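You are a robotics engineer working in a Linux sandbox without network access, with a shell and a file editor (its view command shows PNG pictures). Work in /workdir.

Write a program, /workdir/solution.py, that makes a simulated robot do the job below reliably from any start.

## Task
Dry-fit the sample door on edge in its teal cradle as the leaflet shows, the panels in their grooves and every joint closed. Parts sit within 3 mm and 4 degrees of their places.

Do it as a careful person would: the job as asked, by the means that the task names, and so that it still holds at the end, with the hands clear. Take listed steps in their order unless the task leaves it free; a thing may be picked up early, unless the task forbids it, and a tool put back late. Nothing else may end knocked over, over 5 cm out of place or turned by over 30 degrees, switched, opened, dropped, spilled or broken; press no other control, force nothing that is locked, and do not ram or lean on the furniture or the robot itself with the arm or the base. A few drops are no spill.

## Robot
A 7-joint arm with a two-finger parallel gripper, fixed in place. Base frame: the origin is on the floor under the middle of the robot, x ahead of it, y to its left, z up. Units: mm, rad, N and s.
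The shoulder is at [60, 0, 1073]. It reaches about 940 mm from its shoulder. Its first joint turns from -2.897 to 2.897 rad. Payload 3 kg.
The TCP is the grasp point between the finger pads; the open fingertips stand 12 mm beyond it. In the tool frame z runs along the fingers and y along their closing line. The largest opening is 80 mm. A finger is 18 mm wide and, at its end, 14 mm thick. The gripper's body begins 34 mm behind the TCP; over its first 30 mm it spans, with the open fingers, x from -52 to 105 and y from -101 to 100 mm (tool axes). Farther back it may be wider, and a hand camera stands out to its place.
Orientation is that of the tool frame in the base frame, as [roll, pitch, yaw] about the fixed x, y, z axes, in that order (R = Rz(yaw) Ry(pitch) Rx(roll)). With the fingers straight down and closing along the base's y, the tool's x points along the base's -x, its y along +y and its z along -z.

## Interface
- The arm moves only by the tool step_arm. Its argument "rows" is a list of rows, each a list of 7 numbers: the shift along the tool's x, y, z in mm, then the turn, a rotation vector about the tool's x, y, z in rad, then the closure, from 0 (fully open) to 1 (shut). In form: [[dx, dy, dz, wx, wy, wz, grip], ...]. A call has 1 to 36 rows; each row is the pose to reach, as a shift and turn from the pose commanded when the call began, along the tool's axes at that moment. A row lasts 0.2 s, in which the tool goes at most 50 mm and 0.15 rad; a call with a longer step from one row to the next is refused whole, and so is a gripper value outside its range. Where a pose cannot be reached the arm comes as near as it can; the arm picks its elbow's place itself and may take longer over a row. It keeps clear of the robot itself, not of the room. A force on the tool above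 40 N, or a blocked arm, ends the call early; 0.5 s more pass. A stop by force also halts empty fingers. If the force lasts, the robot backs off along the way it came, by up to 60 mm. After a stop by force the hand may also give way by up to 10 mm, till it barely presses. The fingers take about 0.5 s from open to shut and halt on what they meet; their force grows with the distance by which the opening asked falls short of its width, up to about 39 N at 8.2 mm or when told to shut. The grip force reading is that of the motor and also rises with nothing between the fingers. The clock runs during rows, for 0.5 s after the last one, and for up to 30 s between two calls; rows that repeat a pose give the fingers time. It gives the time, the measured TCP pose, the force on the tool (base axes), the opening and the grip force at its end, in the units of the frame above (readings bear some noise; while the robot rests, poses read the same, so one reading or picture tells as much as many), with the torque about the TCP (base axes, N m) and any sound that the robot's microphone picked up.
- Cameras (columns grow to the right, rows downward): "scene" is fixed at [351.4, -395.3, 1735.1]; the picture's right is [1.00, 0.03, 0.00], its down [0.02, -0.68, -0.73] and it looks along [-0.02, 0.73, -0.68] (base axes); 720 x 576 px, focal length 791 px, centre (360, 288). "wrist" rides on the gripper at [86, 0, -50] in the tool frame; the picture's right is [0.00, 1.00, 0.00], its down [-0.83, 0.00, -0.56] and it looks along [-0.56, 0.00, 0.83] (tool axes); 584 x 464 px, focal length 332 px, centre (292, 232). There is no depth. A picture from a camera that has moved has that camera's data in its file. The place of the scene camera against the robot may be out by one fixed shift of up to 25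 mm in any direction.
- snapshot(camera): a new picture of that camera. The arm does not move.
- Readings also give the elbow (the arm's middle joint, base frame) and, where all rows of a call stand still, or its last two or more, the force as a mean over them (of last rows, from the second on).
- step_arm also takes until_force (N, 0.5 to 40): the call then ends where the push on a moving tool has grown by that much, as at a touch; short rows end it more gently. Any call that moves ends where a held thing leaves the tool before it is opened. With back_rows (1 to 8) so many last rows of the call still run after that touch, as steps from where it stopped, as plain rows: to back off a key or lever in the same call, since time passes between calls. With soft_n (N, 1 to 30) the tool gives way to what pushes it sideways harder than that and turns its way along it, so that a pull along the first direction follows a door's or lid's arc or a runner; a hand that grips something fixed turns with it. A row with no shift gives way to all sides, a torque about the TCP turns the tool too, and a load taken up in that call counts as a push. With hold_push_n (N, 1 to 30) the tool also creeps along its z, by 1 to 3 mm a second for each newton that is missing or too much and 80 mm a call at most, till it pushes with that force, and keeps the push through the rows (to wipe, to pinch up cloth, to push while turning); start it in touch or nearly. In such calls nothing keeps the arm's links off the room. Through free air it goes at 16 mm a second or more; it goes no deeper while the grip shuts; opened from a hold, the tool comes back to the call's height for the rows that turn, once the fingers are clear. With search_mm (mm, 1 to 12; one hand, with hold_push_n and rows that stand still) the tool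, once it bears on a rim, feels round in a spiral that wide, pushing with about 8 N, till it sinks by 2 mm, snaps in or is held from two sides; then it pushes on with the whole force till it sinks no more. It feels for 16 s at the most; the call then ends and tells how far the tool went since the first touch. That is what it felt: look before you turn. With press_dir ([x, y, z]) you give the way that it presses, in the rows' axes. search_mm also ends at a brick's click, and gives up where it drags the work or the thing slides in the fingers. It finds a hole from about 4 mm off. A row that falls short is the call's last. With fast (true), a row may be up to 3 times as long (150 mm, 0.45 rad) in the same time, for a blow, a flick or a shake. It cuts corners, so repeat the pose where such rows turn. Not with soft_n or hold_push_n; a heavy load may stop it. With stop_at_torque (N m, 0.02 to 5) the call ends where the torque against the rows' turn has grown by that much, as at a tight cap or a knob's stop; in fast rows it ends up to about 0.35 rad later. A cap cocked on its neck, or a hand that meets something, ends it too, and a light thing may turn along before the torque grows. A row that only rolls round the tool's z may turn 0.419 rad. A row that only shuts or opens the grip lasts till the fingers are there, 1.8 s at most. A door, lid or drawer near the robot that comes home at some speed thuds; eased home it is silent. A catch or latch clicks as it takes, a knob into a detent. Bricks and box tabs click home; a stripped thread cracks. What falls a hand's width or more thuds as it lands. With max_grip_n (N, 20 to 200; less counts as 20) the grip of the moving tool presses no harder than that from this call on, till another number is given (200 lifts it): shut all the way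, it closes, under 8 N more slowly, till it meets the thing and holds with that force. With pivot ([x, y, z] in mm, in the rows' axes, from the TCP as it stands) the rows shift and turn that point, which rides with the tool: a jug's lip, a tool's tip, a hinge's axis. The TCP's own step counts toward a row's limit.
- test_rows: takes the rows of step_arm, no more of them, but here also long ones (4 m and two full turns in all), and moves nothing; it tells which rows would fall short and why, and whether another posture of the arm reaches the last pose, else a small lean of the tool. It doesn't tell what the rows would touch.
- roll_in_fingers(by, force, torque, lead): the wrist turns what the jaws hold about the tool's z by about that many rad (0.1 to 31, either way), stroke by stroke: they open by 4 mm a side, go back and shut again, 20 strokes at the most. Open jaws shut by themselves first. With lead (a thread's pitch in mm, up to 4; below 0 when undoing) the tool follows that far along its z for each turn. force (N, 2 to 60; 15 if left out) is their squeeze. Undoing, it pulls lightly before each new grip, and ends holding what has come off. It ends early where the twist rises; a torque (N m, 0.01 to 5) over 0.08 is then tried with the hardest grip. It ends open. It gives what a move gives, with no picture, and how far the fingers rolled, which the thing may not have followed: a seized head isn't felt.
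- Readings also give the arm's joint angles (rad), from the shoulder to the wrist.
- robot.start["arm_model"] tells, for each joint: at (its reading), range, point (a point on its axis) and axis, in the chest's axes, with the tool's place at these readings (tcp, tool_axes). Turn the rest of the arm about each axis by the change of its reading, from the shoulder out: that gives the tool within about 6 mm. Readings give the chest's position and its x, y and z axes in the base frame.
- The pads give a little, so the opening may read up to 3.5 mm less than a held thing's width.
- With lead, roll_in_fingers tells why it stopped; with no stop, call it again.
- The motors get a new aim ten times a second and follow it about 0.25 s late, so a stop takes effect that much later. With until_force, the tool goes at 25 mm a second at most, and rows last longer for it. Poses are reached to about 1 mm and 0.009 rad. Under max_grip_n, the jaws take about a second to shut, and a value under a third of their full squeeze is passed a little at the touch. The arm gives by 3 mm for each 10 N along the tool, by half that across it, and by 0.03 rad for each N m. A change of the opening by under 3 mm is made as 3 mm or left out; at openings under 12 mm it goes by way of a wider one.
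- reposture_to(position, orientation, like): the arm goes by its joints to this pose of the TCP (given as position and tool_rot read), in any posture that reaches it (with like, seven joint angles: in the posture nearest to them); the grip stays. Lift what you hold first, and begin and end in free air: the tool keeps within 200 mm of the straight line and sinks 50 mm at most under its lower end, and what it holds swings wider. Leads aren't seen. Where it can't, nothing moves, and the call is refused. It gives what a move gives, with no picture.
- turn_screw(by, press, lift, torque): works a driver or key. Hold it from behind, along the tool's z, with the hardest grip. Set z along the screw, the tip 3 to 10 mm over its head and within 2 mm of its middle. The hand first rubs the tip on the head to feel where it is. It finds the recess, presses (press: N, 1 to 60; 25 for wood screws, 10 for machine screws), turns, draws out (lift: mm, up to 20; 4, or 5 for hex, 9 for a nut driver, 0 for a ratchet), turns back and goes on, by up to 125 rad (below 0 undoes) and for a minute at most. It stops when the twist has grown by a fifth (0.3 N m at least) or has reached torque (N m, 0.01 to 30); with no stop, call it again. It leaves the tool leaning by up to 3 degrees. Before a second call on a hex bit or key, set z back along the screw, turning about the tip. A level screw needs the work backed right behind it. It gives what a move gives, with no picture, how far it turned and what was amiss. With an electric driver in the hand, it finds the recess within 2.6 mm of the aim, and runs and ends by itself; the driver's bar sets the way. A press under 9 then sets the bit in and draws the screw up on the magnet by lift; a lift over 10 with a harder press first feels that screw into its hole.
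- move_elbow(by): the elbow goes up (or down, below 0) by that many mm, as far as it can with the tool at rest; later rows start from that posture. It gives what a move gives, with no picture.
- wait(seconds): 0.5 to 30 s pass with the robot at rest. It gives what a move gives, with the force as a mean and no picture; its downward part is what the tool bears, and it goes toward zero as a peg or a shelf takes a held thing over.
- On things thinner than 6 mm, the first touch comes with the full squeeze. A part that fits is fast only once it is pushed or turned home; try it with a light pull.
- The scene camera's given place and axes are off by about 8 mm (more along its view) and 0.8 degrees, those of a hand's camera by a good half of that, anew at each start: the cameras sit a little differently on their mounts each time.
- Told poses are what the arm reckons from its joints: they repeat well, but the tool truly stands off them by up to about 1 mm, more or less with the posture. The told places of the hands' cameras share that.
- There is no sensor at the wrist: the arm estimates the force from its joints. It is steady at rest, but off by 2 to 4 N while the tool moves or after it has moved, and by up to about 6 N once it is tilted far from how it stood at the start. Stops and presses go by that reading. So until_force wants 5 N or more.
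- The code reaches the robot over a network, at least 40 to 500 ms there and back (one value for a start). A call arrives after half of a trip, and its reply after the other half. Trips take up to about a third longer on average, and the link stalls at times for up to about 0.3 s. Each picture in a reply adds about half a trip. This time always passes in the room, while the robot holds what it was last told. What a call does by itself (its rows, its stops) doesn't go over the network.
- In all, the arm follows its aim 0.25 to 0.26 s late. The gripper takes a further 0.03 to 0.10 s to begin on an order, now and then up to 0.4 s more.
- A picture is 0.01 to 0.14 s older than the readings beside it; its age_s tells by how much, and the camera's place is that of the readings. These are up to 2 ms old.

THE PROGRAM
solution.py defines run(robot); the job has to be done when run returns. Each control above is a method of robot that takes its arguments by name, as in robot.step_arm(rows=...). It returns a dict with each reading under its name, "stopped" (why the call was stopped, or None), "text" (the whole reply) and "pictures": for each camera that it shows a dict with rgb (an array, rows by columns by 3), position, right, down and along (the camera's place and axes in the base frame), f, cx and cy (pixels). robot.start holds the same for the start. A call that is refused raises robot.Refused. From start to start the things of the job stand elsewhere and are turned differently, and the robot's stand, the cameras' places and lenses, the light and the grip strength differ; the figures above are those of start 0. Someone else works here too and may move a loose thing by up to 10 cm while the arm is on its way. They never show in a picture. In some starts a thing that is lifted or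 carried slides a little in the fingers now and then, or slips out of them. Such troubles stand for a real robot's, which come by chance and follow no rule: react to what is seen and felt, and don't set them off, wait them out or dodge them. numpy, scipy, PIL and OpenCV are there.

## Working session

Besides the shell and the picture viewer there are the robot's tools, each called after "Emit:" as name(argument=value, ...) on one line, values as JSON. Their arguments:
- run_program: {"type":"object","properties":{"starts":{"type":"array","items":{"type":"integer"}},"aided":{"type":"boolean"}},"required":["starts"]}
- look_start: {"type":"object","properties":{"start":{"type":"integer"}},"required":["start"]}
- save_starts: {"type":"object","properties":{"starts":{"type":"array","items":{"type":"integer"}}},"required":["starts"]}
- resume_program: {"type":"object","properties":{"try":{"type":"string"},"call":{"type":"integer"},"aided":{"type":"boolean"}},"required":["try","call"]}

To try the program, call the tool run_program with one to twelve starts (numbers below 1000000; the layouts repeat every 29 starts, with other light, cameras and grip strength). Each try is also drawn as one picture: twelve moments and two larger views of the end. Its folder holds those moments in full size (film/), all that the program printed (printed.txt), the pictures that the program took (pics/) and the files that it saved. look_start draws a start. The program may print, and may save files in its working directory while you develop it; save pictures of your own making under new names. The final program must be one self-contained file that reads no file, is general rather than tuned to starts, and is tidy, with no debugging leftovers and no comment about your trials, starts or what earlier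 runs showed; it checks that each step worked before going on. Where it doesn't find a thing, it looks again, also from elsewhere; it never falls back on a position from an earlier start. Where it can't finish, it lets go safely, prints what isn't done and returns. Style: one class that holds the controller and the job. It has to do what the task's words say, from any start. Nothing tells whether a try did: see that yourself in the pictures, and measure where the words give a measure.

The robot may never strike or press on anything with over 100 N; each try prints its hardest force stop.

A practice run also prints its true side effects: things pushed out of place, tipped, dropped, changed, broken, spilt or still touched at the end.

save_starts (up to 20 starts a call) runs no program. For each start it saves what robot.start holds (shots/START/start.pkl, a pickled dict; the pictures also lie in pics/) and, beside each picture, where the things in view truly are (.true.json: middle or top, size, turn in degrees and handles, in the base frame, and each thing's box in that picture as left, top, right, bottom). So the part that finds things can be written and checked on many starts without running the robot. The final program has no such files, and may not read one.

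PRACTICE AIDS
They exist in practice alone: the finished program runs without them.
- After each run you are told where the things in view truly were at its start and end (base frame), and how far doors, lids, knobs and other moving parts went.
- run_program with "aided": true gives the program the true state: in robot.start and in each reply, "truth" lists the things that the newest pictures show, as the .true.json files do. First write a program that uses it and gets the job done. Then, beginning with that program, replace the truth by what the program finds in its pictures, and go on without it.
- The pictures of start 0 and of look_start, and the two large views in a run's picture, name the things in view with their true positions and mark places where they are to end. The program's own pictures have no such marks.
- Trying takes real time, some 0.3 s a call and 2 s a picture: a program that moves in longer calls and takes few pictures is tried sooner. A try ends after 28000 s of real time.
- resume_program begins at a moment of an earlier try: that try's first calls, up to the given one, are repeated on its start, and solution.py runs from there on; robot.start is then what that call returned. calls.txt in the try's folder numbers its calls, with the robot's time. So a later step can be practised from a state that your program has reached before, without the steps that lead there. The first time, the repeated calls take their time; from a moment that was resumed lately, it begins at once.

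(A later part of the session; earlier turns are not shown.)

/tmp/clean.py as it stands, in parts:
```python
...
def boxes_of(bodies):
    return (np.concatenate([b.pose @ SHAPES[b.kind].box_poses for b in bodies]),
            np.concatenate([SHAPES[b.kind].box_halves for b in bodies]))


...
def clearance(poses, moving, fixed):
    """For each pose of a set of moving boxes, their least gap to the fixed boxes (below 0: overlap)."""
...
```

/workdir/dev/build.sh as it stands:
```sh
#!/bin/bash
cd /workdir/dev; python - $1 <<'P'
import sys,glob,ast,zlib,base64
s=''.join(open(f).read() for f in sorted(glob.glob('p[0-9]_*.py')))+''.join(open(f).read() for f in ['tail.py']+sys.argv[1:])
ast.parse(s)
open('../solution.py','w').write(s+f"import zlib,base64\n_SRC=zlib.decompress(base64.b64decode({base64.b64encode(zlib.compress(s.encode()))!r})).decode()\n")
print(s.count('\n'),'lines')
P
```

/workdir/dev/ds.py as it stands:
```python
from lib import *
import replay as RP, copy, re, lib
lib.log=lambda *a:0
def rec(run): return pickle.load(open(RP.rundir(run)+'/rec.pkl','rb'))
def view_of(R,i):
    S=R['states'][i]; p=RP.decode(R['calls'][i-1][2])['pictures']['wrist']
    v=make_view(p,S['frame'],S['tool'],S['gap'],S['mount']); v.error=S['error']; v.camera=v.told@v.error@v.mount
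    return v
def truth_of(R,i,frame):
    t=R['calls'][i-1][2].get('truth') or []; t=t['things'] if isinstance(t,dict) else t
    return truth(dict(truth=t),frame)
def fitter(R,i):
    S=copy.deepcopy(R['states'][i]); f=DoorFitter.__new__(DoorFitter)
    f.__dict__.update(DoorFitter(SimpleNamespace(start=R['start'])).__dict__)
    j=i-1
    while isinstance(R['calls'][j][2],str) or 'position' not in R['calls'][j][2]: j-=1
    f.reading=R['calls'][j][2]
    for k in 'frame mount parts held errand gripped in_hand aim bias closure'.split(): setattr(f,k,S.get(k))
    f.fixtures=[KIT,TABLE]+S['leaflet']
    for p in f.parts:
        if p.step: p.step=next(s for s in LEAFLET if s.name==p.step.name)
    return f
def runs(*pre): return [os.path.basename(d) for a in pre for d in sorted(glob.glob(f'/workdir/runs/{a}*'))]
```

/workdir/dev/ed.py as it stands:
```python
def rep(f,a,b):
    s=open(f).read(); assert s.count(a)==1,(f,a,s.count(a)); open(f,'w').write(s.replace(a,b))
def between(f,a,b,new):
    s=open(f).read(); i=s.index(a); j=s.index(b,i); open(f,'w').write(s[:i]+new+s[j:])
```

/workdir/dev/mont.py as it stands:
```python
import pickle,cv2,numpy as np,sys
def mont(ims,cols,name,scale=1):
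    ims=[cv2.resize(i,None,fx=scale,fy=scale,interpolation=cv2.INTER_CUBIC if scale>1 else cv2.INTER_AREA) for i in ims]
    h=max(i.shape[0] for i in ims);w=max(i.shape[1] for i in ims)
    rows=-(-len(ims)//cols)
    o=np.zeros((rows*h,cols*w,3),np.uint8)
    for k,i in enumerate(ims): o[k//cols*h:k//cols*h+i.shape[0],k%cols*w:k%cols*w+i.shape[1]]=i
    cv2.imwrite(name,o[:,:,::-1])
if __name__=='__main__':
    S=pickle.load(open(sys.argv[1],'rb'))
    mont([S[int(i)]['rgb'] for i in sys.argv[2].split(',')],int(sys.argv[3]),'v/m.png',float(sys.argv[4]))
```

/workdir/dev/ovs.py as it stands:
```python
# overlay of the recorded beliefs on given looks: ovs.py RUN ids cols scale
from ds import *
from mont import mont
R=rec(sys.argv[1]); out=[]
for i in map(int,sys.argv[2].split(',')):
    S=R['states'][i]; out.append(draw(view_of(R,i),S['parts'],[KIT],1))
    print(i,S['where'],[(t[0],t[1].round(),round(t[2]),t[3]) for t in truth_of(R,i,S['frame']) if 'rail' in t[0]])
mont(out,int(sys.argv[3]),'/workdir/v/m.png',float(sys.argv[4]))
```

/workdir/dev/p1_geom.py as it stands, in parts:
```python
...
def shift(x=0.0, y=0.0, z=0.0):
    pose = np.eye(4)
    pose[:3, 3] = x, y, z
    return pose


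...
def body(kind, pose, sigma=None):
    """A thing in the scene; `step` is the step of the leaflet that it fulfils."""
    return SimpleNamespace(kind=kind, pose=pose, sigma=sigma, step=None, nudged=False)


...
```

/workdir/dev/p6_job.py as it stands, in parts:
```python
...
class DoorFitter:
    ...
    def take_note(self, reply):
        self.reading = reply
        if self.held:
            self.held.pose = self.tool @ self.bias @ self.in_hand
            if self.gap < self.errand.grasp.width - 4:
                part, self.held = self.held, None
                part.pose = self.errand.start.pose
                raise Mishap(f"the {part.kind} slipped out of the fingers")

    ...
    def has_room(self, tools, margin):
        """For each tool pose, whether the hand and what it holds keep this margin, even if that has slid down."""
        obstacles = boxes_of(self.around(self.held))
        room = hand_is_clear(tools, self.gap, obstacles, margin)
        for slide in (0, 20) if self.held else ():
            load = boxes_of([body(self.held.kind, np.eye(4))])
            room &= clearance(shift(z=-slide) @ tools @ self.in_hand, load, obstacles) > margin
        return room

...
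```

```bash
cd /workdir/dev; python - <<'P'
from ed import *
rep('p6_job.py','''        for slide in (0, 20) if self.held else ():
            load = boxes_of([body(self.held.kind, np.eye(4))])
            room &= clearance(shift(z=-slide) @ tools @ self.in_hand, load, obstacles) > margin
''','''        if self.held:
            load = boxes_of([body(self.held.kind, np.eye(4))])
            for slide in (0, 20):
                room &= clearance(shift(z=-slide) @ tools @ self.in_hand, load, obstacles) > margin
''')
P
tail -12 kinsim.py | cut -c1-200; cat lib.py | head -12 | cut -c1-200
```

```text
        s.q=q[0]; s.T=s.frame@goal; s.note(); return touch==7
    def swing(s,j,splits=0): s.n+=1; s.q=j; s.T=forward(s.arm,j[None])[0][0]; s.note()
    def set_fingers(s,o): s.g=o if o else s.w
    def grip(s,plan): s.w=plan.grasp.width; super().grip(plan)
    def lower(s,pose): s.glide(s.tool_for(pose)); return 0
if __name__=='__main__':
  for lay in map(int,sys.argv[1:]) if len(sys.argv)>1 else range(29):
    OUT.clear(); t=time.time(); f=Sim(lay)
    f.go_to_look(*SURVEY[-1])
    try: f.work()
    except Mishap as m: OUT.append('FAIL')
    print(lay,round(time.time()-t),f.n,' '.join(OUT).replace('pick:',''),flush=True)
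import sys,os,time,glob
os.environ.setdefault('OMP_NUM_THREADS','1')
sys.path.insert(0,'/workdir/dev')
for f in sorted(glob.glob('/workdir/dev/p[0-9]_*.py')): exec(compile(open(f).read(),f,'exec'))
from data import *
np.set_printoptions(suppress=True,linewidth=200,precision=2)
def draw(view,things,others=[],sc=1,col=(255,0,255)):
    im=cv2.resize(view.image.clip(0,255).astype(np.uint8),None,fx=sc,fy=sc,interpolation=cv2.INTER_CUBIC)
    for t in things:
        P=apply(t.pose,SHAPES[t.kind].points);u=project(view,P)[~hidden(view,P,things+others)]
        for a in u[in_frame(view,u)]: cv2.circle(im,tuple(np.round(((a+.5)*sc-.5)*8).astype(int)),6,col,-1,cv2.LINE_AA,3)
    return im
```

```bash
cd /workdir/dev; (timeout 560 python kinsim.py $(seq 0 2 28) > k1.txt 2>&1 &) ; timeout 560 python kinsim.py $(seq 1 2 27) > k2.txt 2>&1; sleep 15; cat k1.txt k2.txt | sort -n | cut -c1-170; ./build.sh
```

```text
0 22 42 bot0.0 top0.0 end0.8 pan0.0 mid0.0 mid0.0 end2.7 pan0.0 top0.0 
1 27 47 bot0.0 top0.0 end3.3 pan0.0 mid0.8 mid0.0 end2.3 end0.8 end0.0 pan0.0 top0.0 
2 43 50 bot0.0 top0.0 end0.5 pan0.0 mid2.3 mid0.8 mid0.0 end1.8 pan0.0 top0.0 
3 47 44 bot0.0 top0.0 end0.8 pan0.0 mid2.2 mid0.0 end1.5 end2.3 pan0.0 top0.8 
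4 27 41 bot0.8 top0.0 end0.8 pan0.0 mid0.0 mid0.0 end4.8 pan0.0 top0.0 
5 63 53 bot0.0 top0.0 end0.8 pan0.0 mid3.3 mid0.8 mid0.0 end2.3 end0.8 pan0.0 top0.0 
6 102 55 bot0.0 top0.0 drag:end[-12.  14.   0.]60w0 SHORT end1.0 end0.0 pan0.0 mid0.8 mid0.0 end3.8 end0.8 pan0.0 top0.0 
7 67 50 bot0.8 top0.0 drag:end[ 1. 18.  0.]30w0 end5.7 end0.8 pan0.0 mid3.3 mid0.0 end0.8 pan0.0 top0.0 
8 54 53 bot0.0 top2.1 end0.5 end2.3 pan0.0 mid0.8 mid0.0 end1.5 end2.8 pan0.0 top0.8 
9 48 45 bot0.0 top0.0 end0.5 end0.8 pan0.0 mid0.0 mid0.0 end0.8 pan0.0 top0.0 
10 20 49 bot0.0 top0.0 end0.5 end0.0 pan0.0 mid1.5 mid0.8 mid0.0 end4.7 pan0.0 top0.0 
11 33 40 bot0.4 top0.0 end0.8 pan0.0 mid1.3 mid0.0 end0.8 pan0.0 top0.0 
12 32 52 bot0.0 top0.0 mid1.5 end0.0 end0.0 pan0.0 mid0.8 mid0.0 end3.7 pan0.0 top0.0 
13 88 52 bot0.0 top0.0 end0.8 pan0.0 mid3.8 mid0.0 end3.7 end1.3 pan0.0 top0.0 
14 33 45 bot0.0 top0.0 end0.8 pan0.0 mid0.8 mid0.0 end1.8 end0.0 pan0.0 top0.8 
15 30 48 bot0.0 top0.0 drag:mid[25.  0.  0.]0w0 end3.2 pan0.0 mid1.3 mid0.8 mid0.0 end0.8 pan0.0 top0.0 
16 50 49 bot0.0 top2.1 end2.3 pan0.0 mid3.2 mid0.8 mid0.0 end2.3 pan0.0 top0.0 
17 42 51 bot0.0 top0.4 end0.0 end0.0 pan0.0 mid0.0 mid0.0 end4.7 end0.0 pan0.0 top0.0 
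18 33 47 bot0.0 top0.4 end0.8 pan0.0 mid1.3 mid0.0 end2.3 end0.8 pan0.0 top0.0 
19 71 50 bot0.0 top0.0 end0.0 pan0.0 mid0.8 mid0.0 end5.3 end0.8 pan0.0 top0.0 
20 27 43 bot3.5 top0.8 end9.3 end0.8 pan0.0 mid4.7 mid0.0 end0.8 pan0.0 top0.0 
22 32 46 bot0.0 top0.0 end0.8 pan0.0 mid0.8 mid0.0 end0.0 end1.3 pan0.0 top0.0 
24 73 53 bot0.0 top0.0 mid0.0 end3.3 pan0.0 mid0.8 mid0.0 end5.7 end0.8 pan0.0 top0.0 
1800 lines
```

Emit:
run_program(starts=[192,203,204,205,206,207,208,209,210,211,212,213])

```text
start 192: the program ran to its end; ended at 1427 s after 606 calls; force stops 0; side effects: none; picture: runs/030_start192/film.png
truly, at the start (base frame, mm): door stile middle [482.0, -43.0, 754.0], turned 75.0 degrees; door stile middle [720.0, 140.0, 754.0], turned -90.0 degrees; end rail middle [704.0, 353.0, 741.0], turned 152.0 degrees; mid rail middle [662.0, 489.0, 741.0], turned -90.0 degrees; end rail middle [460.0, 475.0, 741.0], turned 149.0 degrees; door panel middle [550.0, -170.0, 796.0], turned -90.0 degrees; door panel middle [660.0, -170.0, 796.0], turned -90.0 degrees
truly, at the end (base frame, mm): door stile middle [610.0, 140.0, 764.0], turned 90.0 degrees; door stile middle [706.0, -75.0, 754.0], turned -90.0 degrees; end rail middle [610.0, 5.0, 842.0], turned 90.0 degrees; mid rail middle [610.0, 145.0, 842.0], turned -91.0 degrees; end rail middle [683.0, 270.0, 747.0], turned -8.0 degrees; door panel middle [610.0, 73.0, 841.0], turned -90.0 degrees; door panel middle [729.0, 243.0, 747.0], turned 174.0 degrees; door cradle middle [610.0, 140.0, 777.0], turned -90.0 degrees; sample door kit board middle [610.0, 140.0, 743.0], turned -90.0 degrees
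Mishap: the top stile slipped out of the fingers.
Mishap: the arm was stopped: stopped in row 4: the force on the tool changed by as much as was asked; the commanded pose now lies on the row's line, as far along as the tool got.
Mishap: the panel is no longer where it was.
Mishap: something is in the way of the panel.
Mishap: the end rail is no longer where it was.
Mishap: no end rail can be gripped.
Mishap: no end rail can be gripped.
Mishap: no end rail can be gripped.
Mishap: no end rail can be gripped.
Mishap: no end rail can be gripped.
Mishap: no end rail can be gripped.
Not done: left end rail, left panel, mid rail, top stile.
calls 606 real 1625 | 606 END left end rail, left panel, mid rail, top stile 11

start 203: the program ran to its end; ended at 378 s after 218 calls; force stops 0; side effects: none; picture: runs/030_start203/film.png
truly, at the start (base frame, mm): door stile middle [329.0, 456.0, 754.0], turned -45.0 degrees; door stile middle [481.0, 608.0, 754.0], turned -45.0 degrees; end rail middle [82.0, 802.0, 741.0], turned -57.0 degrees; mid rail middle [143.0, 577.0, 741.0], turned -55.0 degrees; end rail middle [104.0, 654.0, 741.0], turned 74.0 degrees; door panel middle [580.0, 269.0, 796.0], turned -45.0 degrees; door panel middle [658.0, 346.0, 796.0], turned -45.0 degrees
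truly, at the end (base frame, mm): door stile middle [403.0, 531.0, 764.0], turned -45.0 degrees; door stile middle [403.0, 530.0, 919.0], turned -45.0 degrees; end rail middle [500.0, 433.0, 842.0], turned 135.0 degrees; mid rail middle [403.0, 531.0, 842.0], turned -45.0 degrees; end rail middle [305.0, 628.0, 842.0], turned -45.0 degrees; door panel middle [451.0, 483.0, 841.0], turned -45.0 degrees; door panel middle [354.0, 580.0, 841.0], turned -45.0 degrees; door cradle middle [403.0, 530.0, 777.0], turned -45.0 degrees; sample door kit board middle [403.0, 530.0, 743.0], turned -45.0 degrees
The door is dry-fitted.
calls 218 real 461 | 218 END  0

start 204: the program ran to its end; ended at 543 s after 303 calls; force stops 0; side effects: none; picture: runs/030_start204/film.png
truly, at the start (base frame, mm): door stile middle [363.0, 453.0, 754.0], turned -41.0 degrees; door stile middle [516.0, 643.0, 754.0], turned -45.0 degrees; end rail middle [169.0, 671.0, 741.0], turned 48.0 degrees; mid rail middle [229.0, 613.0, 741.0], turned -54.0 degrees; end rail middle [228.0, 782.0, 741.0], turned 44.0 degrees; door panel middle [615.0, 304.0, 796.0], turned -45.0 degrees; door panel middle [693.0, 382.0, 796.0], turned -45.0 degrees; door cradle middle [438.0, 566.0, 777.0], turned -45.0 degrees; sample door kit board middle [438.0, 566.0, 743.0], turned -45.0 degrees
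truly, at the end (base frame, mm): door stile middle [439.0, 566.0, 764.0], turned -45.0 degrees; door stile middle [439.0, 566.0, 919.0], turned -45.0 degrees; end rail middle [341.0, 664.0, 842.0], turned -45.0 degrees; mid rail middle [438.0, 566.0, 842.0], turned 135.0 degrees; end rail middle [536.0, 469.0, 842.0], turned 135.0 degrees; door panel middle [486.0, 518.0, 841.0], turned -45.0 degrees; door panel middle [389.0, 615.0, 841.0], turned -45.0 degrees; door cradle middle [438.0, 566.0, 777.0], turned -45.0 degrees; sample door kit board middle [438.0, 566.0, 743.0], turned -45.0 degrees
Mishap: the mid rail is no longer where it was.
Mishap: the end rail slipped out of the fingers.
The door is dry-fitted.
calls 303 real 607 | 303 END  2

start 205: the program ran to its end; ended at 484 s after 242 calls; force stops 0; side effects: none; picture: runs/030_start205/film.png
truly, at the start (base frame, mm): door stile middle [489.0, 258.0, 754.0], turned 93.0 degrees; door stile middle [720.0, 190.0, 754.0], turned -90.0 degrees; end rail middle [447.0, 531.0, 741.0], turned -76.0 degrees; mid rail middle [688.0, 518.0, 741.0], turned 77.0 degrees; end rail middle [525.0, 622.0, 741.0], turned -49.0 degrees; door panel middle [550.0, -120.0, 796.0], turned -90.0 degrees; door panel middle [660.0, -120.0, 796.0], turned -90.0 degrees; door cradle middle [610.0, 190.0, 777.0], turned -90.0 degrees; sample door kit board middle [610.0, 190.0, 743.0], turned -90.0 degrees
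truly, at the end (base frame, mm): door stile middle [610.0, 190.0, 764.0], turned 90.0 degrees; door stile middle [610.0, 190.0, 919.0], turned -90.0 degrees; end rail middle [610.0, 327.0, 842.0], turned -90.0 degrees; mid rail middle [610.0, 191.0, 842.0], turned 90.0 degrees; end rail middle [610.0, 53.0, 842.0], turned 91.0 degrees; door panel middle [610.0, 122.0, 841.0], turned -90.0 degrees; door panel middle [610.0, 260.0, 841.0], turned -90.0 degrees; door cradle middle [610.0, 190.0, 777.0], turned -90.0 degrees; sample door kit board middle [610.0, 190.0, 743.0], turned -90.0 degrees
The door is dry-fitted.
calls 242 real 583 | 242 END  0

start 206: the program ran to its end; ended at 453 s after 251 calls; force stops 0; side effects: none; picture: runs/030_start206/film.png
truly, at the start (base frame, mm): door stile middle [359.0, -380.0, 754.0], turned 45.0 degrees; door stile middle [537.0, -481.0, 754.0], turned -135.0 degrees; end rail middle [678.0, -322.0, 743.0], turned 80.0 degrees; mid rail middle [501.0, -101.0, 735.0], turned -6.0 degrees; end rail middle [778.0, -279.0, 741.0], turned -173.0 degrees; door panel middle [198.0, -580.0, 796.0], turned -135.0 degrees; door panel middle [276.0, -658.0, 796.0], turned -135.0 degrees; door cradle middle [460.0, -403.0, 777.0], turned -135.0 degrees; sample door kit board middle [460.0, -403.0, 743.0], turned -135.0 degrees
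truly, at the end (base frame, mm): door stile middle [460.0, -403.0, 764.0], turned 45.0 degrees; door stile middle [459.0, -404.0, 919.0], turned -135.0 degrees; end rail middle [362.0, -501.0, 842.0], turned 45.0 degrees; mid rail middle [460.0, -403.0, 842.0], turned -135.0 degrees; end rail middle [557.0, -306.0, 842.0], turned -135.0 degrees; door panel middle [412.0, -451.0, 841.0], turned -135.0 degrees; door panel middle [508.0, -355.0, 841.0], turned -135.0 degrees; door cradle middle [460.0, -403.0, 777.0], turned -135.0 degrees; sample door kit board middle [460.0, -403.0, 743.0], turned -135.0 degrees
The door is dry-fitted.
calls 251 real 576 | 251 END  0

start 207: the program ran to its end; ended at 442 s after 255 calls; force stops 0; side effects: none; picture: runs/030_start207/film.png
truly, at the start (base frame, mm): door stile middle [187.0, 527.0, 754.0], turned -45.0 degrees; door stile middle [339.0, 679.0, 754.0], turned -45.0 degrees; end rail middle [-6.0, 699.0, 741.0], turned -114.0 degrees; mid rail middle [-81.0, 734.0, 741.0], turned -33.0 degrees; end rail middle [103.0, 517.0, 738.0], turned -114.0 degrees; door panel middle [438.0, 339.0, 796.0], turned -45.0 degrees; door panel middle [516.0, 417.0, 796.0], turned -45.0 degrees; door cradle middle [262.0, 601.0, 777.0], turned -45.0 degrees; sample door kit board middle [262.0, 601.0, 743.0], turned -45.0 degrees
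truly, at the end (base frame, mm): door stile middle [262.0, 602.0, 764.0], turned -45.0 degrees; door stile middle [262.0, 601.0, 919.0], turned -45.0 degrees; end rail middle [359.0, 504.0, 842.0], turned 135.0 degrees; mid rail middle [261.0, 602.0, 842.0], turned -45.0 degrees; end rail middle [164.0, 699.0, 842.0], turned -45.0 degrees; door panel middle [310.0, 554.0, 841.0], turned -45.0 degrees; door panel middle [212.0, 651.0, 841.0], turned -45.0 degrees; door cradle middle [262.0, 601.0, 777.0], turned -45.0 degrees; sample door kit board middle [262.0, 601.0, 743.0], turned -45.0 degrees
Mishap: the fingers missed the end rail.
The door is dry-fitted.
calls 255 real 504 | 255 END  1

start 208: the program ran to its end; ended at 912 s after 414 calls; force stops 0; side effects: none; picture: runs/030_start208/film.png
truly, at the start (base frame, mm): door stile middle [478.0, 198.0, 754.0], turned 111.0 degrees; door stile middle [720.0, 190.0, 754.0], turned -90.0 degrees; end rail middle [451.0, 487.0, 741.0], turned -127.0 degrees; mid rail middle [604.0, 567.0, 741.0], turned 179.0 degrees; end rail middle [673.0, 432.0, 753.0], turned -78.0 degrees; door panel middle [550.0, -120.0, 796.0], turned -90.0 degrees; door panel middle [660.0, -120.0, 796.0], turned -90.0 degrees; door cradle middle [610.0, 190.0, 777.0], turned -90.0 degrees
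truly, at the end (base frame, mm): door stile middle [610.0, 191.0, 764.0], turned -90.0 degrees; door stile middle [610.0, 190.0, 919.0], turned -90.0 degrees; end rail middle [610.0, 328.0, 842.0], turned -90.0 degrees; mid rail middle [610.0, 190.0, 842.0], turned 90.0 degrees; end rail middle [610.0, 53.0, 842.0], turned 90.0 degrees; door panel middle [610.0, 122.0, 841.0], turned -90.0 degrees; door panel middle [610.0, 260.0, 841.0], turned -90.0 degrees; door cradle middle [610.0, 190.0, 777.0], turned -90.0 degrees; sample door kit board middle [610.0, 190.0, 743.0], turned -90.0 degrees
Mishap: the bottom stile slipped out of the fingers.
Mishap: the end rail slipped out of the fingers.
Mishap: the end rail slipped out of the fingers.
The door is dry-fitted.
calls 414 real 921 | 414 END  3

start 209: the program ran to its end; ended at 1228 s after 509 calls; force stops 0; side effects: none; picture: runs/030_start209/film.png
truly, at the start (base frame, mm): door stile middle [359.0, 355.0, 754.0], turned -46.0 degrees; door stile middle [481.0, 608.0, 754.0], turned -45.0 degrees; end rail middle [180.0, 541.0, 741.0], turned -65.0 degrees; mid rail middle [121.0, 637.0, 741.0], turned -163.0 degrees; end rail middle [284.0, 828.0, 741.0], turned -95.0 degrees; door panel middle [580.0, 269.0, 796.0], turned -45.0 degrees; door panel middle [658.0, 346.0, 796.0], turned -45.0 degrees; door cradle middle [403.0, 530.0, 777.0], turned -45.0 degrees; sample door kit board middle [403.0, 530.0, 743.0], turned -45.0 degrees
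truly, at the end (base frame, mm): door stile middle [403.0, 531.0, 764.0], turned -45.0 degrees; door stile middle [404.0, 530.0, 919.0], turned -45.0 degrees; end rail middle [501.0, 433.0, 842.0], turned 135.0 degrees; mid rail middle [403.0, 531.0, 842.0], turned 135.0 degrees; end rail middle [305.0, 628.0, 842.0], turned -45.0 degrees; door panel middle [451.0, 483.0, 841.0], turned -45.0 degrees; door panel middle [354.0, 580.0, 841.0], turned -45.0 degrees; door cradle middle [403.0, 530.0, 777.0], turned -45.0 degrees; sample door kit board middle [403.0, 530.0, 743.0], turned -45.0 degrees
Mishap: the mid rail slipped out of the fingers.
The door is dry-fitted.
calls 509 real 1582 | 509 END  1

start 210: the program ran to its end; ended at 647 s after 295 calls; force stops 0; side effects: none; picture: runs/030_start210/film.png
truly, at the start (base frame, mm): door stile middle [505.0, 240.0, 754.0], turned -90.0 degrees; door stile middle [720.0, 240.0, 754.0], turned -90.0 degrees; end rail middle [728.0, 530.0, 741.0], turned 177.0 degrees; mid rail middle [486.0, 503.0, 741.0], turned -176.0 degrees; end rail middle [429.0, 264.0, 736.0], turned -141.0 degrees; door panel middle [550.0, -70.0, 796.0], turned -90.0 degrees; door panel middle [660.0, -70.0, 796.0], turned -90.0 degrees; door cradle middle [610.0, 240.0, 777.0], turned -90.0 degrees; sample door kit board middle [610.0, 240.0, 743.0], turned -90.0 degrees
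truly, at the end (base frame, mm): door stile middle [610.0, 240.0, 764.0], turned -90.0 degrees; door stile middle [610.0, 239.0, 919.0], turned -90.0 degrees; end rail middle [610.0, 103.0, 842.0], turned 90.0 degrees; mid rail middle [610.0, 240.0, 842.0], turned 90.0 degrees; end rail middle [610.0, 378.0, 842.0], turned -90.0 degrees; door panel middle [610.0, 172.0, 841.0], turned -90.0 degrees; door panel middle [610.0, 309.0, 841.0], turned -90.0 degrees; door cradle middle [610.0, 240.0, 777.0], turned -90.0 degrees; sample door kit board middle [610.0, 240.0, 743.0], turned -90.0 degrees
The door is dry-fitted.
calls 295 real 740 | 295 END  0

start 211: the program ran to its end; ended at 489 s after 259 calls; force stops 0; side effects: none; picture: runs/030_start211/film.png
truly, at the start (base frame, mm): door stile middle [364.0, 350.0, 754.0], turned -45.0 degrees; door stile middle [516.0, 502.0, 754.0], turned -45.0 degrees; end rail middle [297.0, 653.0, 757.0], turned -7.0 degrees; mid rail middle [110.0, 607.0, 741.0], turned 47.0 degrees; end rail middle [350.0, 712.0, 741.0], turned 168.0 degrees; door panel middle [615.0, 163.0, 796.0], turned -45.0 degrees; door panel middle [693.0, 240.0, 796.0], turned -45.0 degrees; door cradle middle [438.0, 424.0, 777.0], turned -45.0 degrees
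truly, at the end (base frame, mm): door stile middle [439.0, 424.0, 764.0], turned -45.0 degrees; door stile middle [438.0, 425.0, 919.0], turned -45.0 degrees; end rail middle [341.0, 522.0, 842.0], turned -45.0 degrees; mid rail middle [439.0, 425.0, 842.0], turned 135.0 degrees; end rail middle [536.0, 327.0, 842.0], turned 134.0 degrees; door panel middle [488.0, 376.0, 841.0], turned -45.0 degrees; door panel middle [390.0, 473.0, 841.0], turned -45.0 degrees; door cradle middle [438.0, 424.0, 777.0], turned -45.0 degrees; sample door kit board middle [438.0, 424.0, 743.0], turned -45.0 degrees
The door is dry-fitted.
calls 259 real 611 | 259 END  0

start 212: the program ran to its end; ended at 473 s after 250 calls; force stops 0; side effects: none; picture: runs/030_start212/film.png
truly, at the start (base frame, mm): door stile middle [555.0, 190.0, 754.0], turned -90.0 degrees; door stile middle [770.0, 190.0, 754.0], turned -90.0 degrees; end rail middle [765.0, 384.0, 743.0], turned -84.0 degrees; mid rail middle [490.0, 529.0, 739.0], turned 24.0 degrees; end rail middle [502.0, 254.0, 741.0], turned 159.0 degrees; door panel middle [600.0, -120.0, 796.0], turned -90.0 degrees; door panel middle [710.0, -120.0, 796.0], turned -90.0 degrees; door cradle middle [660.0, 190.0, 777.0], turned -90.0 degrees; sample door kit board middle [660.0, 190.0, 743.0], turned -90.0 degrees
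truly, at the end (base frame, mm): door stile middle [660.0, 190.0, 764.0], turned -90.0 degrees; door stile middle [661.0, 189.0, 919.0], turned -90.0 degrees; end rail middle [660.0, 328.0, 842.0], turned -90.0 degrees; mid rail middle [661.0, 191.0, 842.0], turned -90.0 degrees; end rail middle [660.0, 53.0, 842.0], turned 90.0 degrees; door panel middle [661.0, 123.0, 841.0], turned -90.0 degrees; door panel middle [660.0, 260.0, 841.0], turned -90.0 degrees; door cradle middle [660.0, 190.0, 777.0], turned -90.0 degrees; sample door kit board middle [660.0, 190.0, 743.0], turned -90.0 degrees
The door is dry-fitted.
calls 250 real 569 | 250 END  0

start 213: the program ran to its end; ended at 478 s after 279 calls; force stops 0; side effects: none; picture: runs/030_start213/film.png
truly, at the start (base frame, mm): door stile middle [293.0, 491.0, 754.0], turned -45.0 degrees; door stile middle [445.0, 643.0, 754.0], turned -45.0 degrees; end rail middle [17.0, 768.0, 741.0], turned 26.0 degrees; mid rail middle [182.0, 504.0, 737.0], turned 45.0 degrees; end rail middle [107.0, 591.0, 740.0], turned 150.0 degrees; door panel middle [544.0, 304.0, 796.0], turned -45.0 degrees; door panel middle [622.0, 382.0, 796.0], turned -45.0 degrees; door cradle middle [368.0, 566.0, 777.0], turned -45.0 degrees; sample door kit board middle [368.0, 566.0, 743.0], turned -45.0 degrees
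truly, at the end (base frame, mm): door stile middle [368.0, 566.0, 764.0], turned -45.0 degrees; door stile middle [368.0, 566.0, 919.0], turned -45.0 degrees; end rail middle [466.0, 468.0, 842.0], turned 135.0 degrees; mid rail middle [367.0, 567.0, 842.0], turned 135.0 degrees; end rail middle [271.0, 663.0, 842.0], turned -45.0 degrees; door panel middle [416.0, 519.0, 841.0], turned -45.0 degrees; door panel middle [319.0, 615.0, 841.0], turned -45.0 degrees; door cradle middle [368.0, 566.0, 777.0], turned -45.0 degrees; sample door kit board middle [368.0, 566.0, 743.0], turned -45.0 degrees
The door is dry-fitted.
calls 279 real 550 | 279 END  0
```

```bash
cd /workdir; grep -v " gap \| lifted \| inspect .*True" runs/030_start192/log.txt | cut -c1-190 | sed -n 1,135p
```

```text
13 kit [0.76 5926] [-6 1.7 12.1 -0.47 -0.01 0.05] lea[24 174 -11]0.81
13 stock [pan[310 -60 64]0.72 pan[311 51 64]0.75 top[0 110 21]0.88 bot[183 -128 23]0.84 mid[-349 52 10]0.87 end[-213 94 9]0.79 end[-335 -150 10]0.72]
13 STEP bottom stile
13 pick bottom stile 0 41 [183.2 -128.1 22.6] [0 0 4.5 180 0 0] [0 0 32.5] 0
16 hover bottom stile 0.88 [0.3 0.46 -0.02 0.01 -0.07 0.02] [182.8 -128.5 22.6]
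26 hold bottom stile 0.85 [-0.01 -0.23 -0.2 -0.13 0.12 -0.11] [-0.71 0.06 153]
28 hold bottom stile 0.85 [-0.02 -0.18 -0.39 -0.1 0.18 -0.1] [0.02 0.42 120.7]
30 lower [0.02 0.02 1.4] [-2.2 -0.7 2.6] True
35 STEP left end rail
35 pick top stile 0.42 41 [0.13 110.5 21.3] [0 0 9.5 180 0 0] [216 95 22.5] 0
37 hover top stile 0.78 [-1.5 -0.44 0.18 0.04 0.05 -0.02] [-1.4 110.1 21.5]
46 hold top stile 0.63 [-0.06 -0.19 -0.14 -0.06 0.36 -0.07] [216.7 95.5 62.7]
48 hold top stile 0.61 [-0.05 -0.21 0 -0.04 0.28 -0.05] [215.7 95.3 29.8]
50 lower [-0.54 0.41 -1.6] [-2.5 -1.3 1.3] True
52 STEP left end rail
52 pick end rail 1.3 72 [-335.1 -149.9 9.6] [-0 6.5 -30 35.2 -35.2 84.9] [-137.5 0 110] 0
58 hover end rail 0.77 [0.31 0.24 0.09 0.29 -0.11 -0.29] [-335.3 -150.1 9.8]
71 hold end rail 0.86 [-0.28 -0.42 -0.16 -0.41 -0.31 0.29] [-137.1 0.75 194.7]
73 hold end rail 0.87 [0.02 -0.65 -0.01 -0.47 -0.34 0.25] [-137.9 0.1 161.4]
75 lower [-0.12 0.11 0.44] [-2.6 -2.1 0.8] True
81 STEP left panel
81 pick panel 0 28 [310.8 50.6 63.8] [0 0 40.5 180 0 0] [-68.8 0 109.5] 0
83 hover panel 0.75 [-0.82 -0.33 0.23 -0.08 -0.14 0.14] [310 50.3 64]
92 hold panel 0.78 [-0.22 -0.5 -0.2 0.1 0.15 -0.16] [-68.1 0.73 280.8]
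94 hold panel 0.76 [-0.34 -0.64 -0.19 0.12 0.27 -0.13] [-68.4 -0.39 247.7]
97 lower [-0.63 -0.18 0.65] [-1.9 -0.5 2] True
102 STEP mid rail
102 pick mid rail 2.2 72 [-349.1 52.4 9.7] [0 -9 -40 -39 -39 -83.7] [55 0 110] 0
105 hover mid rail 0.82 [-0.13 -0.25 -0.01 0.24 0.09 -0.56] [-349.2 52.4 10]
116 hold mid rail 0.86 [1.4 -0.64 -0.88 -0.2 -0.6 0.25] [54.8 1.1 160.6]
118 hold mid rail 0.82 [1.1 -0.37 -0.99 -0.22 -0.52 0.23] [55 0.27 127.7]
120 lower [0.14 0.25 0.78] [0.2 0.5 1.4] True
125 inspect mid rail 0.75 [55.5 -0.04 110] 0.02 False
125 STEP mid rail
125 pick mid rail 0 41 [55.5 -0.04 110] [0 0 37 180 0 0] [0 0 110] 0
127 hover mid rail 0.75 [0.06 0.27 0.22 0.07 -0.08 0.4] [55.6 0.23 110.2]
137 hold mid rail 0.76 [-0.21 -0.71 -0.28 -0.04 0.51 -0.16] [0.54 0.48 279.8]
139 hold mid rail 0.72 [0.11 -0.53 -0.02 -0.05 0.07 -0.12] [0.05 0.14 245.8]
142 lower [0.23 0.21 0.09] [-1.3 -0.3 1] True
147 STEP right end rail
147 pick end rail 2.3 72 [-212.8 94.3 9.5] [0 6.5 -15 80.2 80.2 -61.5] [0 -118 9.5] 0
150 hover end rail 0.78 [0.15 1 0.15 0.05 0.1 0.72] [-213 94.2 10.5]
161 hold end rail 0.74 [-0.36 -0.53 0.3 -0.17 0.28 -0.1] [0.1 -117.4 48.8]
163 hold end rail 0.73 [-0.54 -0.44 0.08 -0.17 0.62 -0.11] [0.13 -117.8 17.8]
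165 lower [-0.12 0.56 1.4] [0.3 -0.4 0.5] True
171 STEP right end rail
171 pick end rail 0.83 72 [0 -118 9.5] [-0 6.5 -40 35.2 -35.2 84.9] [137.5 0 110] 0
174 hover end rail 0.8 [0.43 0.05 -0.36 -0.09 0.01 -0.22] [-0.43 -118.4 9.5]
185 hold end rail 0.79 [0.78 -0.39 -0.38 -0.25 -0.66 0.37] [137.3 0.48 194.3]
187 hold end rail 0.77 [0.57 -0.6 -0.94 -0.21 -0.77 0.35] [138 0.9 162.2]
189 lower [-0.13 -0.11 1.3] [0.3 0.5 2] True
194 STEP right panel
194 pick panel 0 28 [310.3 -60.2 64.4] [0 0 40.5 180 0 0] [68.8 0 109.5] 0
196 hover panel 0.69 [-0.21 0.19 0.16 -0.24 -0.07 0.2] [310.1 -60 64.6]
206 hold panel 0.42 [-0.39 -1.1 0 0.19 0.6 0.39] [69.1 1.5 280.7]
208 hold panel 0.41 [-0.42 -0.53 -0.08 0.24 0.7 -0.24] [69.3 -0.93 247.5]
211 lower [-0.04 0.47 1.4] [-1.1 0.5 0.1] True
216 STEP top stile
216 pick top stile 0 41 [216 95 22.5] [0 0 4.5 180 0 0] [0 0 187.5] 0
220 hover top stile 0.84 [-0.59 1 -0.04 -0.02 -0.16 0.02] [215.4 96 22.5]
230 hold top stile 0.39 [0.08 -0.26 0.29 0 -1 0.28] [0.48 0.24 237.6]
232 hold top stile 0.12 [0 0.02 -0.01 0 -0.01 0.02] [0.28 0.06 216.4]
234 lower [0.08 0.48 27.1] [-2 -0.8 0.6] True
237 lower [-0.32 0.48 27] [-2.1 0.1 0.5] True
240 MISHAP the top stile slipped out of the fingers
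245 inspect panel 0.02 [-73.5 -0 109.5] 0 False
270 stock [bot[-0 0 33]0.84 mid[-0 -0 110]0.87 end[137 -0 110]0.79 end[-138 0 110]0.72 top[2 -0 187]0.66 pan[-88 9 108]0.57 pan[-79 -3 110]0.66]
272 inspect top stile 0.76 [2.5 -0.01 187.4] 0.04 False
272 inspect panel 0.95 [-78.9 -0 109.5] 0.01 False
272 STEP left panel
272 pick top stile 0 41 [2.5 -0.01 187.4] [0 0 4.5 180 0 0] [216 95 22.5] 0
274 hover top stile 0.83 [-0.02 0.17 0.4 -0.13 0.22 0.05] [2.5 0.16 187.8]
284 hold top stile 0.86 [-0.02 -0.3 0.04 -0.05 0.31 0.06] [217.3 96.3 63]
286 hold top stile 0.54 [-0 -0.42 0.25 -0.03 0.05 0.06] [215.3 95.1 30]
288 lower [0.07 0.69 -1.1] [-2.9 -0.5 1.3] True
295 inspect panel 0.67 [-78.8 0.02 109.5] 0.01 False
295 STEP left panel
295 pick panel 3.4 36.6 [-88.4 9.4 107.6] [-42.5 0.7 52 -141.8 -14.6 -58.7] [310 -60 64.5] 28
298 hover panel 0.75 [-3.1 6.8 1.8 1.1 -0.53 -1.1] [-90 2.2 110]
301 MISHAP the arm was stopped: stopped in row 4: the force on the tool changed by as much as was asked; the commanded pose now lies on the row's line, as far along as the tool got
307 inspect panel 0.66 [-78.9 -0.03 109.5] 0 False
332 stock [bot[-0 0 33]0.84 mid[-0 0 110]0.87 end[137 -0 110]0.79 end[-137 0 110]0.72 pan[-79 -0 109]0.66 top[216 96 21]0.73]
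334 inspect panel 0.68 [-78.9 0.02 109.5] 0.01 False
334 STEP left panel
334 pick panel 0 28 [-78.9 0.02 109.5] [0 0 40.5 180 0 0] [-68.8 0 109.5] 0
336 hover panel 0.38 [0.01 -0.11 -0.04 -0.11 -0.02 -0.77] [-78.9 -0.08 109.5]
336 MISHAP the panel is no longer where it was
339 inspect panel 0.68 [-78.9 0.03 109.5] 0.01 False
364 stock [bot[-0 0 33]0.84 mid[-0 0 110]0.87 end[137 -0 110]0.79 end[-137 0 110]0.72 pan[-79 0 110]0.66 top[216 96 21]0.74]
366 inspect panel 0.66 [-78.8 0.07 109.5] 0.03 False
366 STEP left panel
366 pick panel 0 28 [-78.8 0.07 109.5] [0 0 40.5 0 180 0] [-68.8 0 109.5] 0
368 hover panel 0.47 [0.01 0.66 0.08 0.07 -0.03 -0.78] [-78.8 0.73 109.6]
377 hold panel 0.19 [-0.02 -0.54 -0.09 0.64 0.09 0.16] [-68.9 -1.1 280.5]
379 hold panel 0.12 [-0.47 -0.41 -0.15 0.52 0.62 0] [-69 -0.66 247.5]
381 lower [-0.1 0.21 121.8] [-2.2 -0.4 -0.1] True
384 lower [-0.12 0.51 121.4] [-2 -0.6 0.8] True
387 lower [-0.36 0.71 120.5] [-1.7 -0.3 1.4] True
390 lower [0.08 -0.01 119.2] [-1.9 0.3 0] True
393 lower [-0.14 0.51 116.8] [-1.5 0.3 0.2] True
396 lower [-0.42 0.69 111.6] [-1.7 1.2 2.4] True
399 lower [-0 0.41 117.1] [-1.3 1.3 1.8] True
402 lower [-0.57 0.79 116.3] [-2.5 0.7 3] True
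402 MISHAP something is in the way of the panel
407 hold panel 0.22 [-0.29 -0.5 0.03 0.08 0.42 0.41] [-79.1 0.34 280.7]
409 hold panel 0.12 [0.41 -0.07 0.03 0.56 -0.59 0.13] [-78.5 0.46 247.3]
411 lower [-0.22 0.98 112.8] [-3.5 0.2 2.6] True
414 lower [-0.1 0.84 113.1] [-0.9 0.5 2.8] True
417 lower [-0.06 0.18 113.1] [-2.6 0.1 1.8] True
420 lower [0.06 0.18 113.6] [-2.4 0.4 1.3] True
423 lower [-0.34 0.88 112] [-2.4 1.1 1.6] True
426 lower [-0.04 -0.3 112.8] [-2.6 -1.7 2.9] True
429 lower [-0.12 0.58 112.9] [-2.3 -0.4 2.7] True
432 lower [-0.22 0.46 112.7] [-1.7 -0.4 2.2] True
434 lower [-0.5 -0.14 222.4] [-2.5 0.6 1.6] True
440 inspect mid rail 0.51 [-2.8 0.34 110.1] 0.03 False
440 inspect end rail 0.13 [-133.3 0.08 110] 0.01 False
440 inspect panel 0.21 [-82.1 0.05 109.5] 0.03 False
464 stock [bot[-0 -0 33]0.84 mid[-3 0 110]0.87 end[135 -0 110]0.79 top[216 96 21]0.72 pan[68 1 109]0.76 end[-150 -1 106]0.59]
466 inspect mid rail 0.57 [-2.9 0.16 110.1] 0.04 False
466 STEP left end rail
466 pick end rail 1 46 [-150.2 -0.76 105.9] [6.5 -0 15 142.8 0 -109.6] [0 -118 22.5] 0
468 hover end rail 0.26 [-0.79 0.55 -0.75 -1.4 -0.53 -0.33] [-150.1 -0.2 104.8]
468 MISHAP the end rail is no longer where it was
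471 inspect mid rail 0.74 [-5.2 -0.14 110] 0.02 False
496 stock [bot[-0 -0 33]0.84 mid[-5 -0 110]0.87 end[135 -0 110]0.79 pan[68 -0 109]0.76 top[216 96 21]0.83 pan[-103 119 15]0.85 end[-130 73 15]0.76]
498 inspect mid rail 0.79 [-5.2 -0.14 110] 0.02 False
498 STEP left end rail
498 MISHAP no end rail can be gripped
501 inspect mid rail 0.76 [-5.2 -0.04 110] 0.02 False
514 stock [bot[-0 0 33]0.84 mid[-5 -0 110]0.87 end[135 -0 110]0.79 pan[68 -0 109]0.76 top[216 96 21]0.84 pan[-103 119 15]0.86 end[-130 73 15]0.81]
516 inspect mid rail 0.71 [-5.2 -0.13 110] 0.03 False
516 STEP left end rail
516 MISHAP no end rail can be gripped
519 inspect mid rail 0.74 [-5.1 -0.07 110] 0.03 False
```

View /workdir/runs/030_start192/film.png

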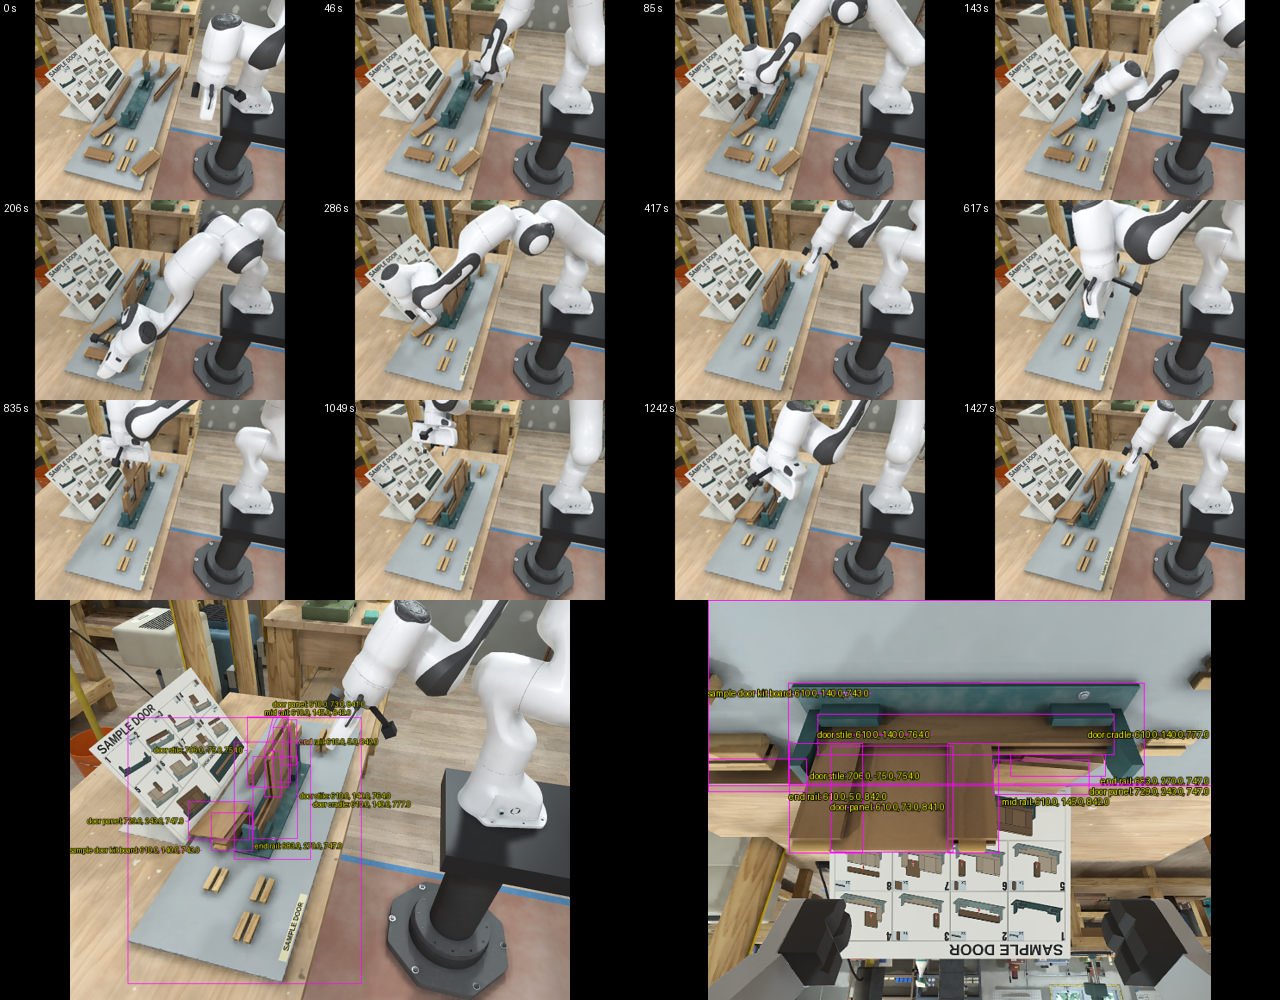

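```bash
cd /workdir/dev; sed -n '/^216 /,/^272 STEP/p' ../runs/030_start192/log.txt | cut -c1-150; python ovs.py 030_start192 216,230,232,245,272,295,298,336,377 3 0.9 | cut -c1-60
```

```text
216 inspect mid rail 0.61 [-0.25 0.01 110] 0.01 True
216 inspect end rail 0.53 [137.4 0.02 110] 0.04 True
216 inspect end rail 0.65 [-137.4 0.13 110] 0.07 True
216 inspect panel 0.78 [68 -0.12 109.4] 0.03 True
216 inspect panel 0.7 [-68.6 -0.09 109.5] 0.02 True
216 inspect bottom stile 0.71 [-0.04 0.32 32.6] 0.06 True
216 STEP top stile
216 pick top stile 0 41 [216 95 22.5] [0 0 4.5 180 0 0] [0 0 187.5] 0
220 hover top stile 0.84 [-0.59 1 -0.04 -0.02 -0.16 0.02] [215.4 96 22.5]
224 gap 19 23.9 [-1.3 -1.3 1.5]
225 lifted 18.4 [-1.2 -0.4 -3.4]
230 hold top stile 0.39 [0.08 -0.26 0.29 0 -1 0.28] [0.48 0.24 237.6]
232 hold top stile 0.12 [0 0.02 -0.01 0 -0.01 0.02] [0.28 0.06 216.4]
234 lower [0.08 0.48 27.1] [-2 -0.8 0.6] True
237 lower [-0.32 0.48 27] [-2.1 0.1 0.5] True
240 MISHAP the top stile slipped out of the fingers
245 inspect mid rail 0.4 [-0.3 -0.02 110] 0.01 True
245 inspect end rail 0.38 [137.4 -0.1 110] 0.01 True
245 inspect end rail 0.36 [-137.6 0.09 110] 0.03 True
245 inspect panel 0.02 [68.3 -0.01 109.5] 0 True
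245 inspect panel 0.02 [-73.5 -0 109.5] 0 False
245 inspect bottom stile 0.57 [-0.03 0.23 32.5] 0.07 True
270 stock [bot[-0 0 33]0.84 mid[-0 -0 110]0.87 end[137 -0 110]0.79 end[-138 0 110]0.72 top[2 -0 187]0.66 pan[-88 9 108]0.57 pan[-79 -3 110]0.66]
272 inspect top stile 0.76 [2.5 -0.01 187.4] 0.04 False
272 inspect mid rail 0.65 [-0.29 0.06 110] 0.01 True
272 inspect end rail 0.48 [137.4 -0.01 110] 0.02 True
272 inspect end rail 0.55 [-137.6 0.1 110] 0.03 True
272 inspect panel 0.95 [-78.9 -0 109.5] 0.01 False
272 inspect bottom stile 0.62 [-0.04 0.27 32.6] 0.06 True
272 STEP left panel
216 inspect []
230 check_hold []
232 check_hold []
245 inspect []
272 inspect []
295 inspect []
298 hover []
336 hover []
377 check_hold []
```

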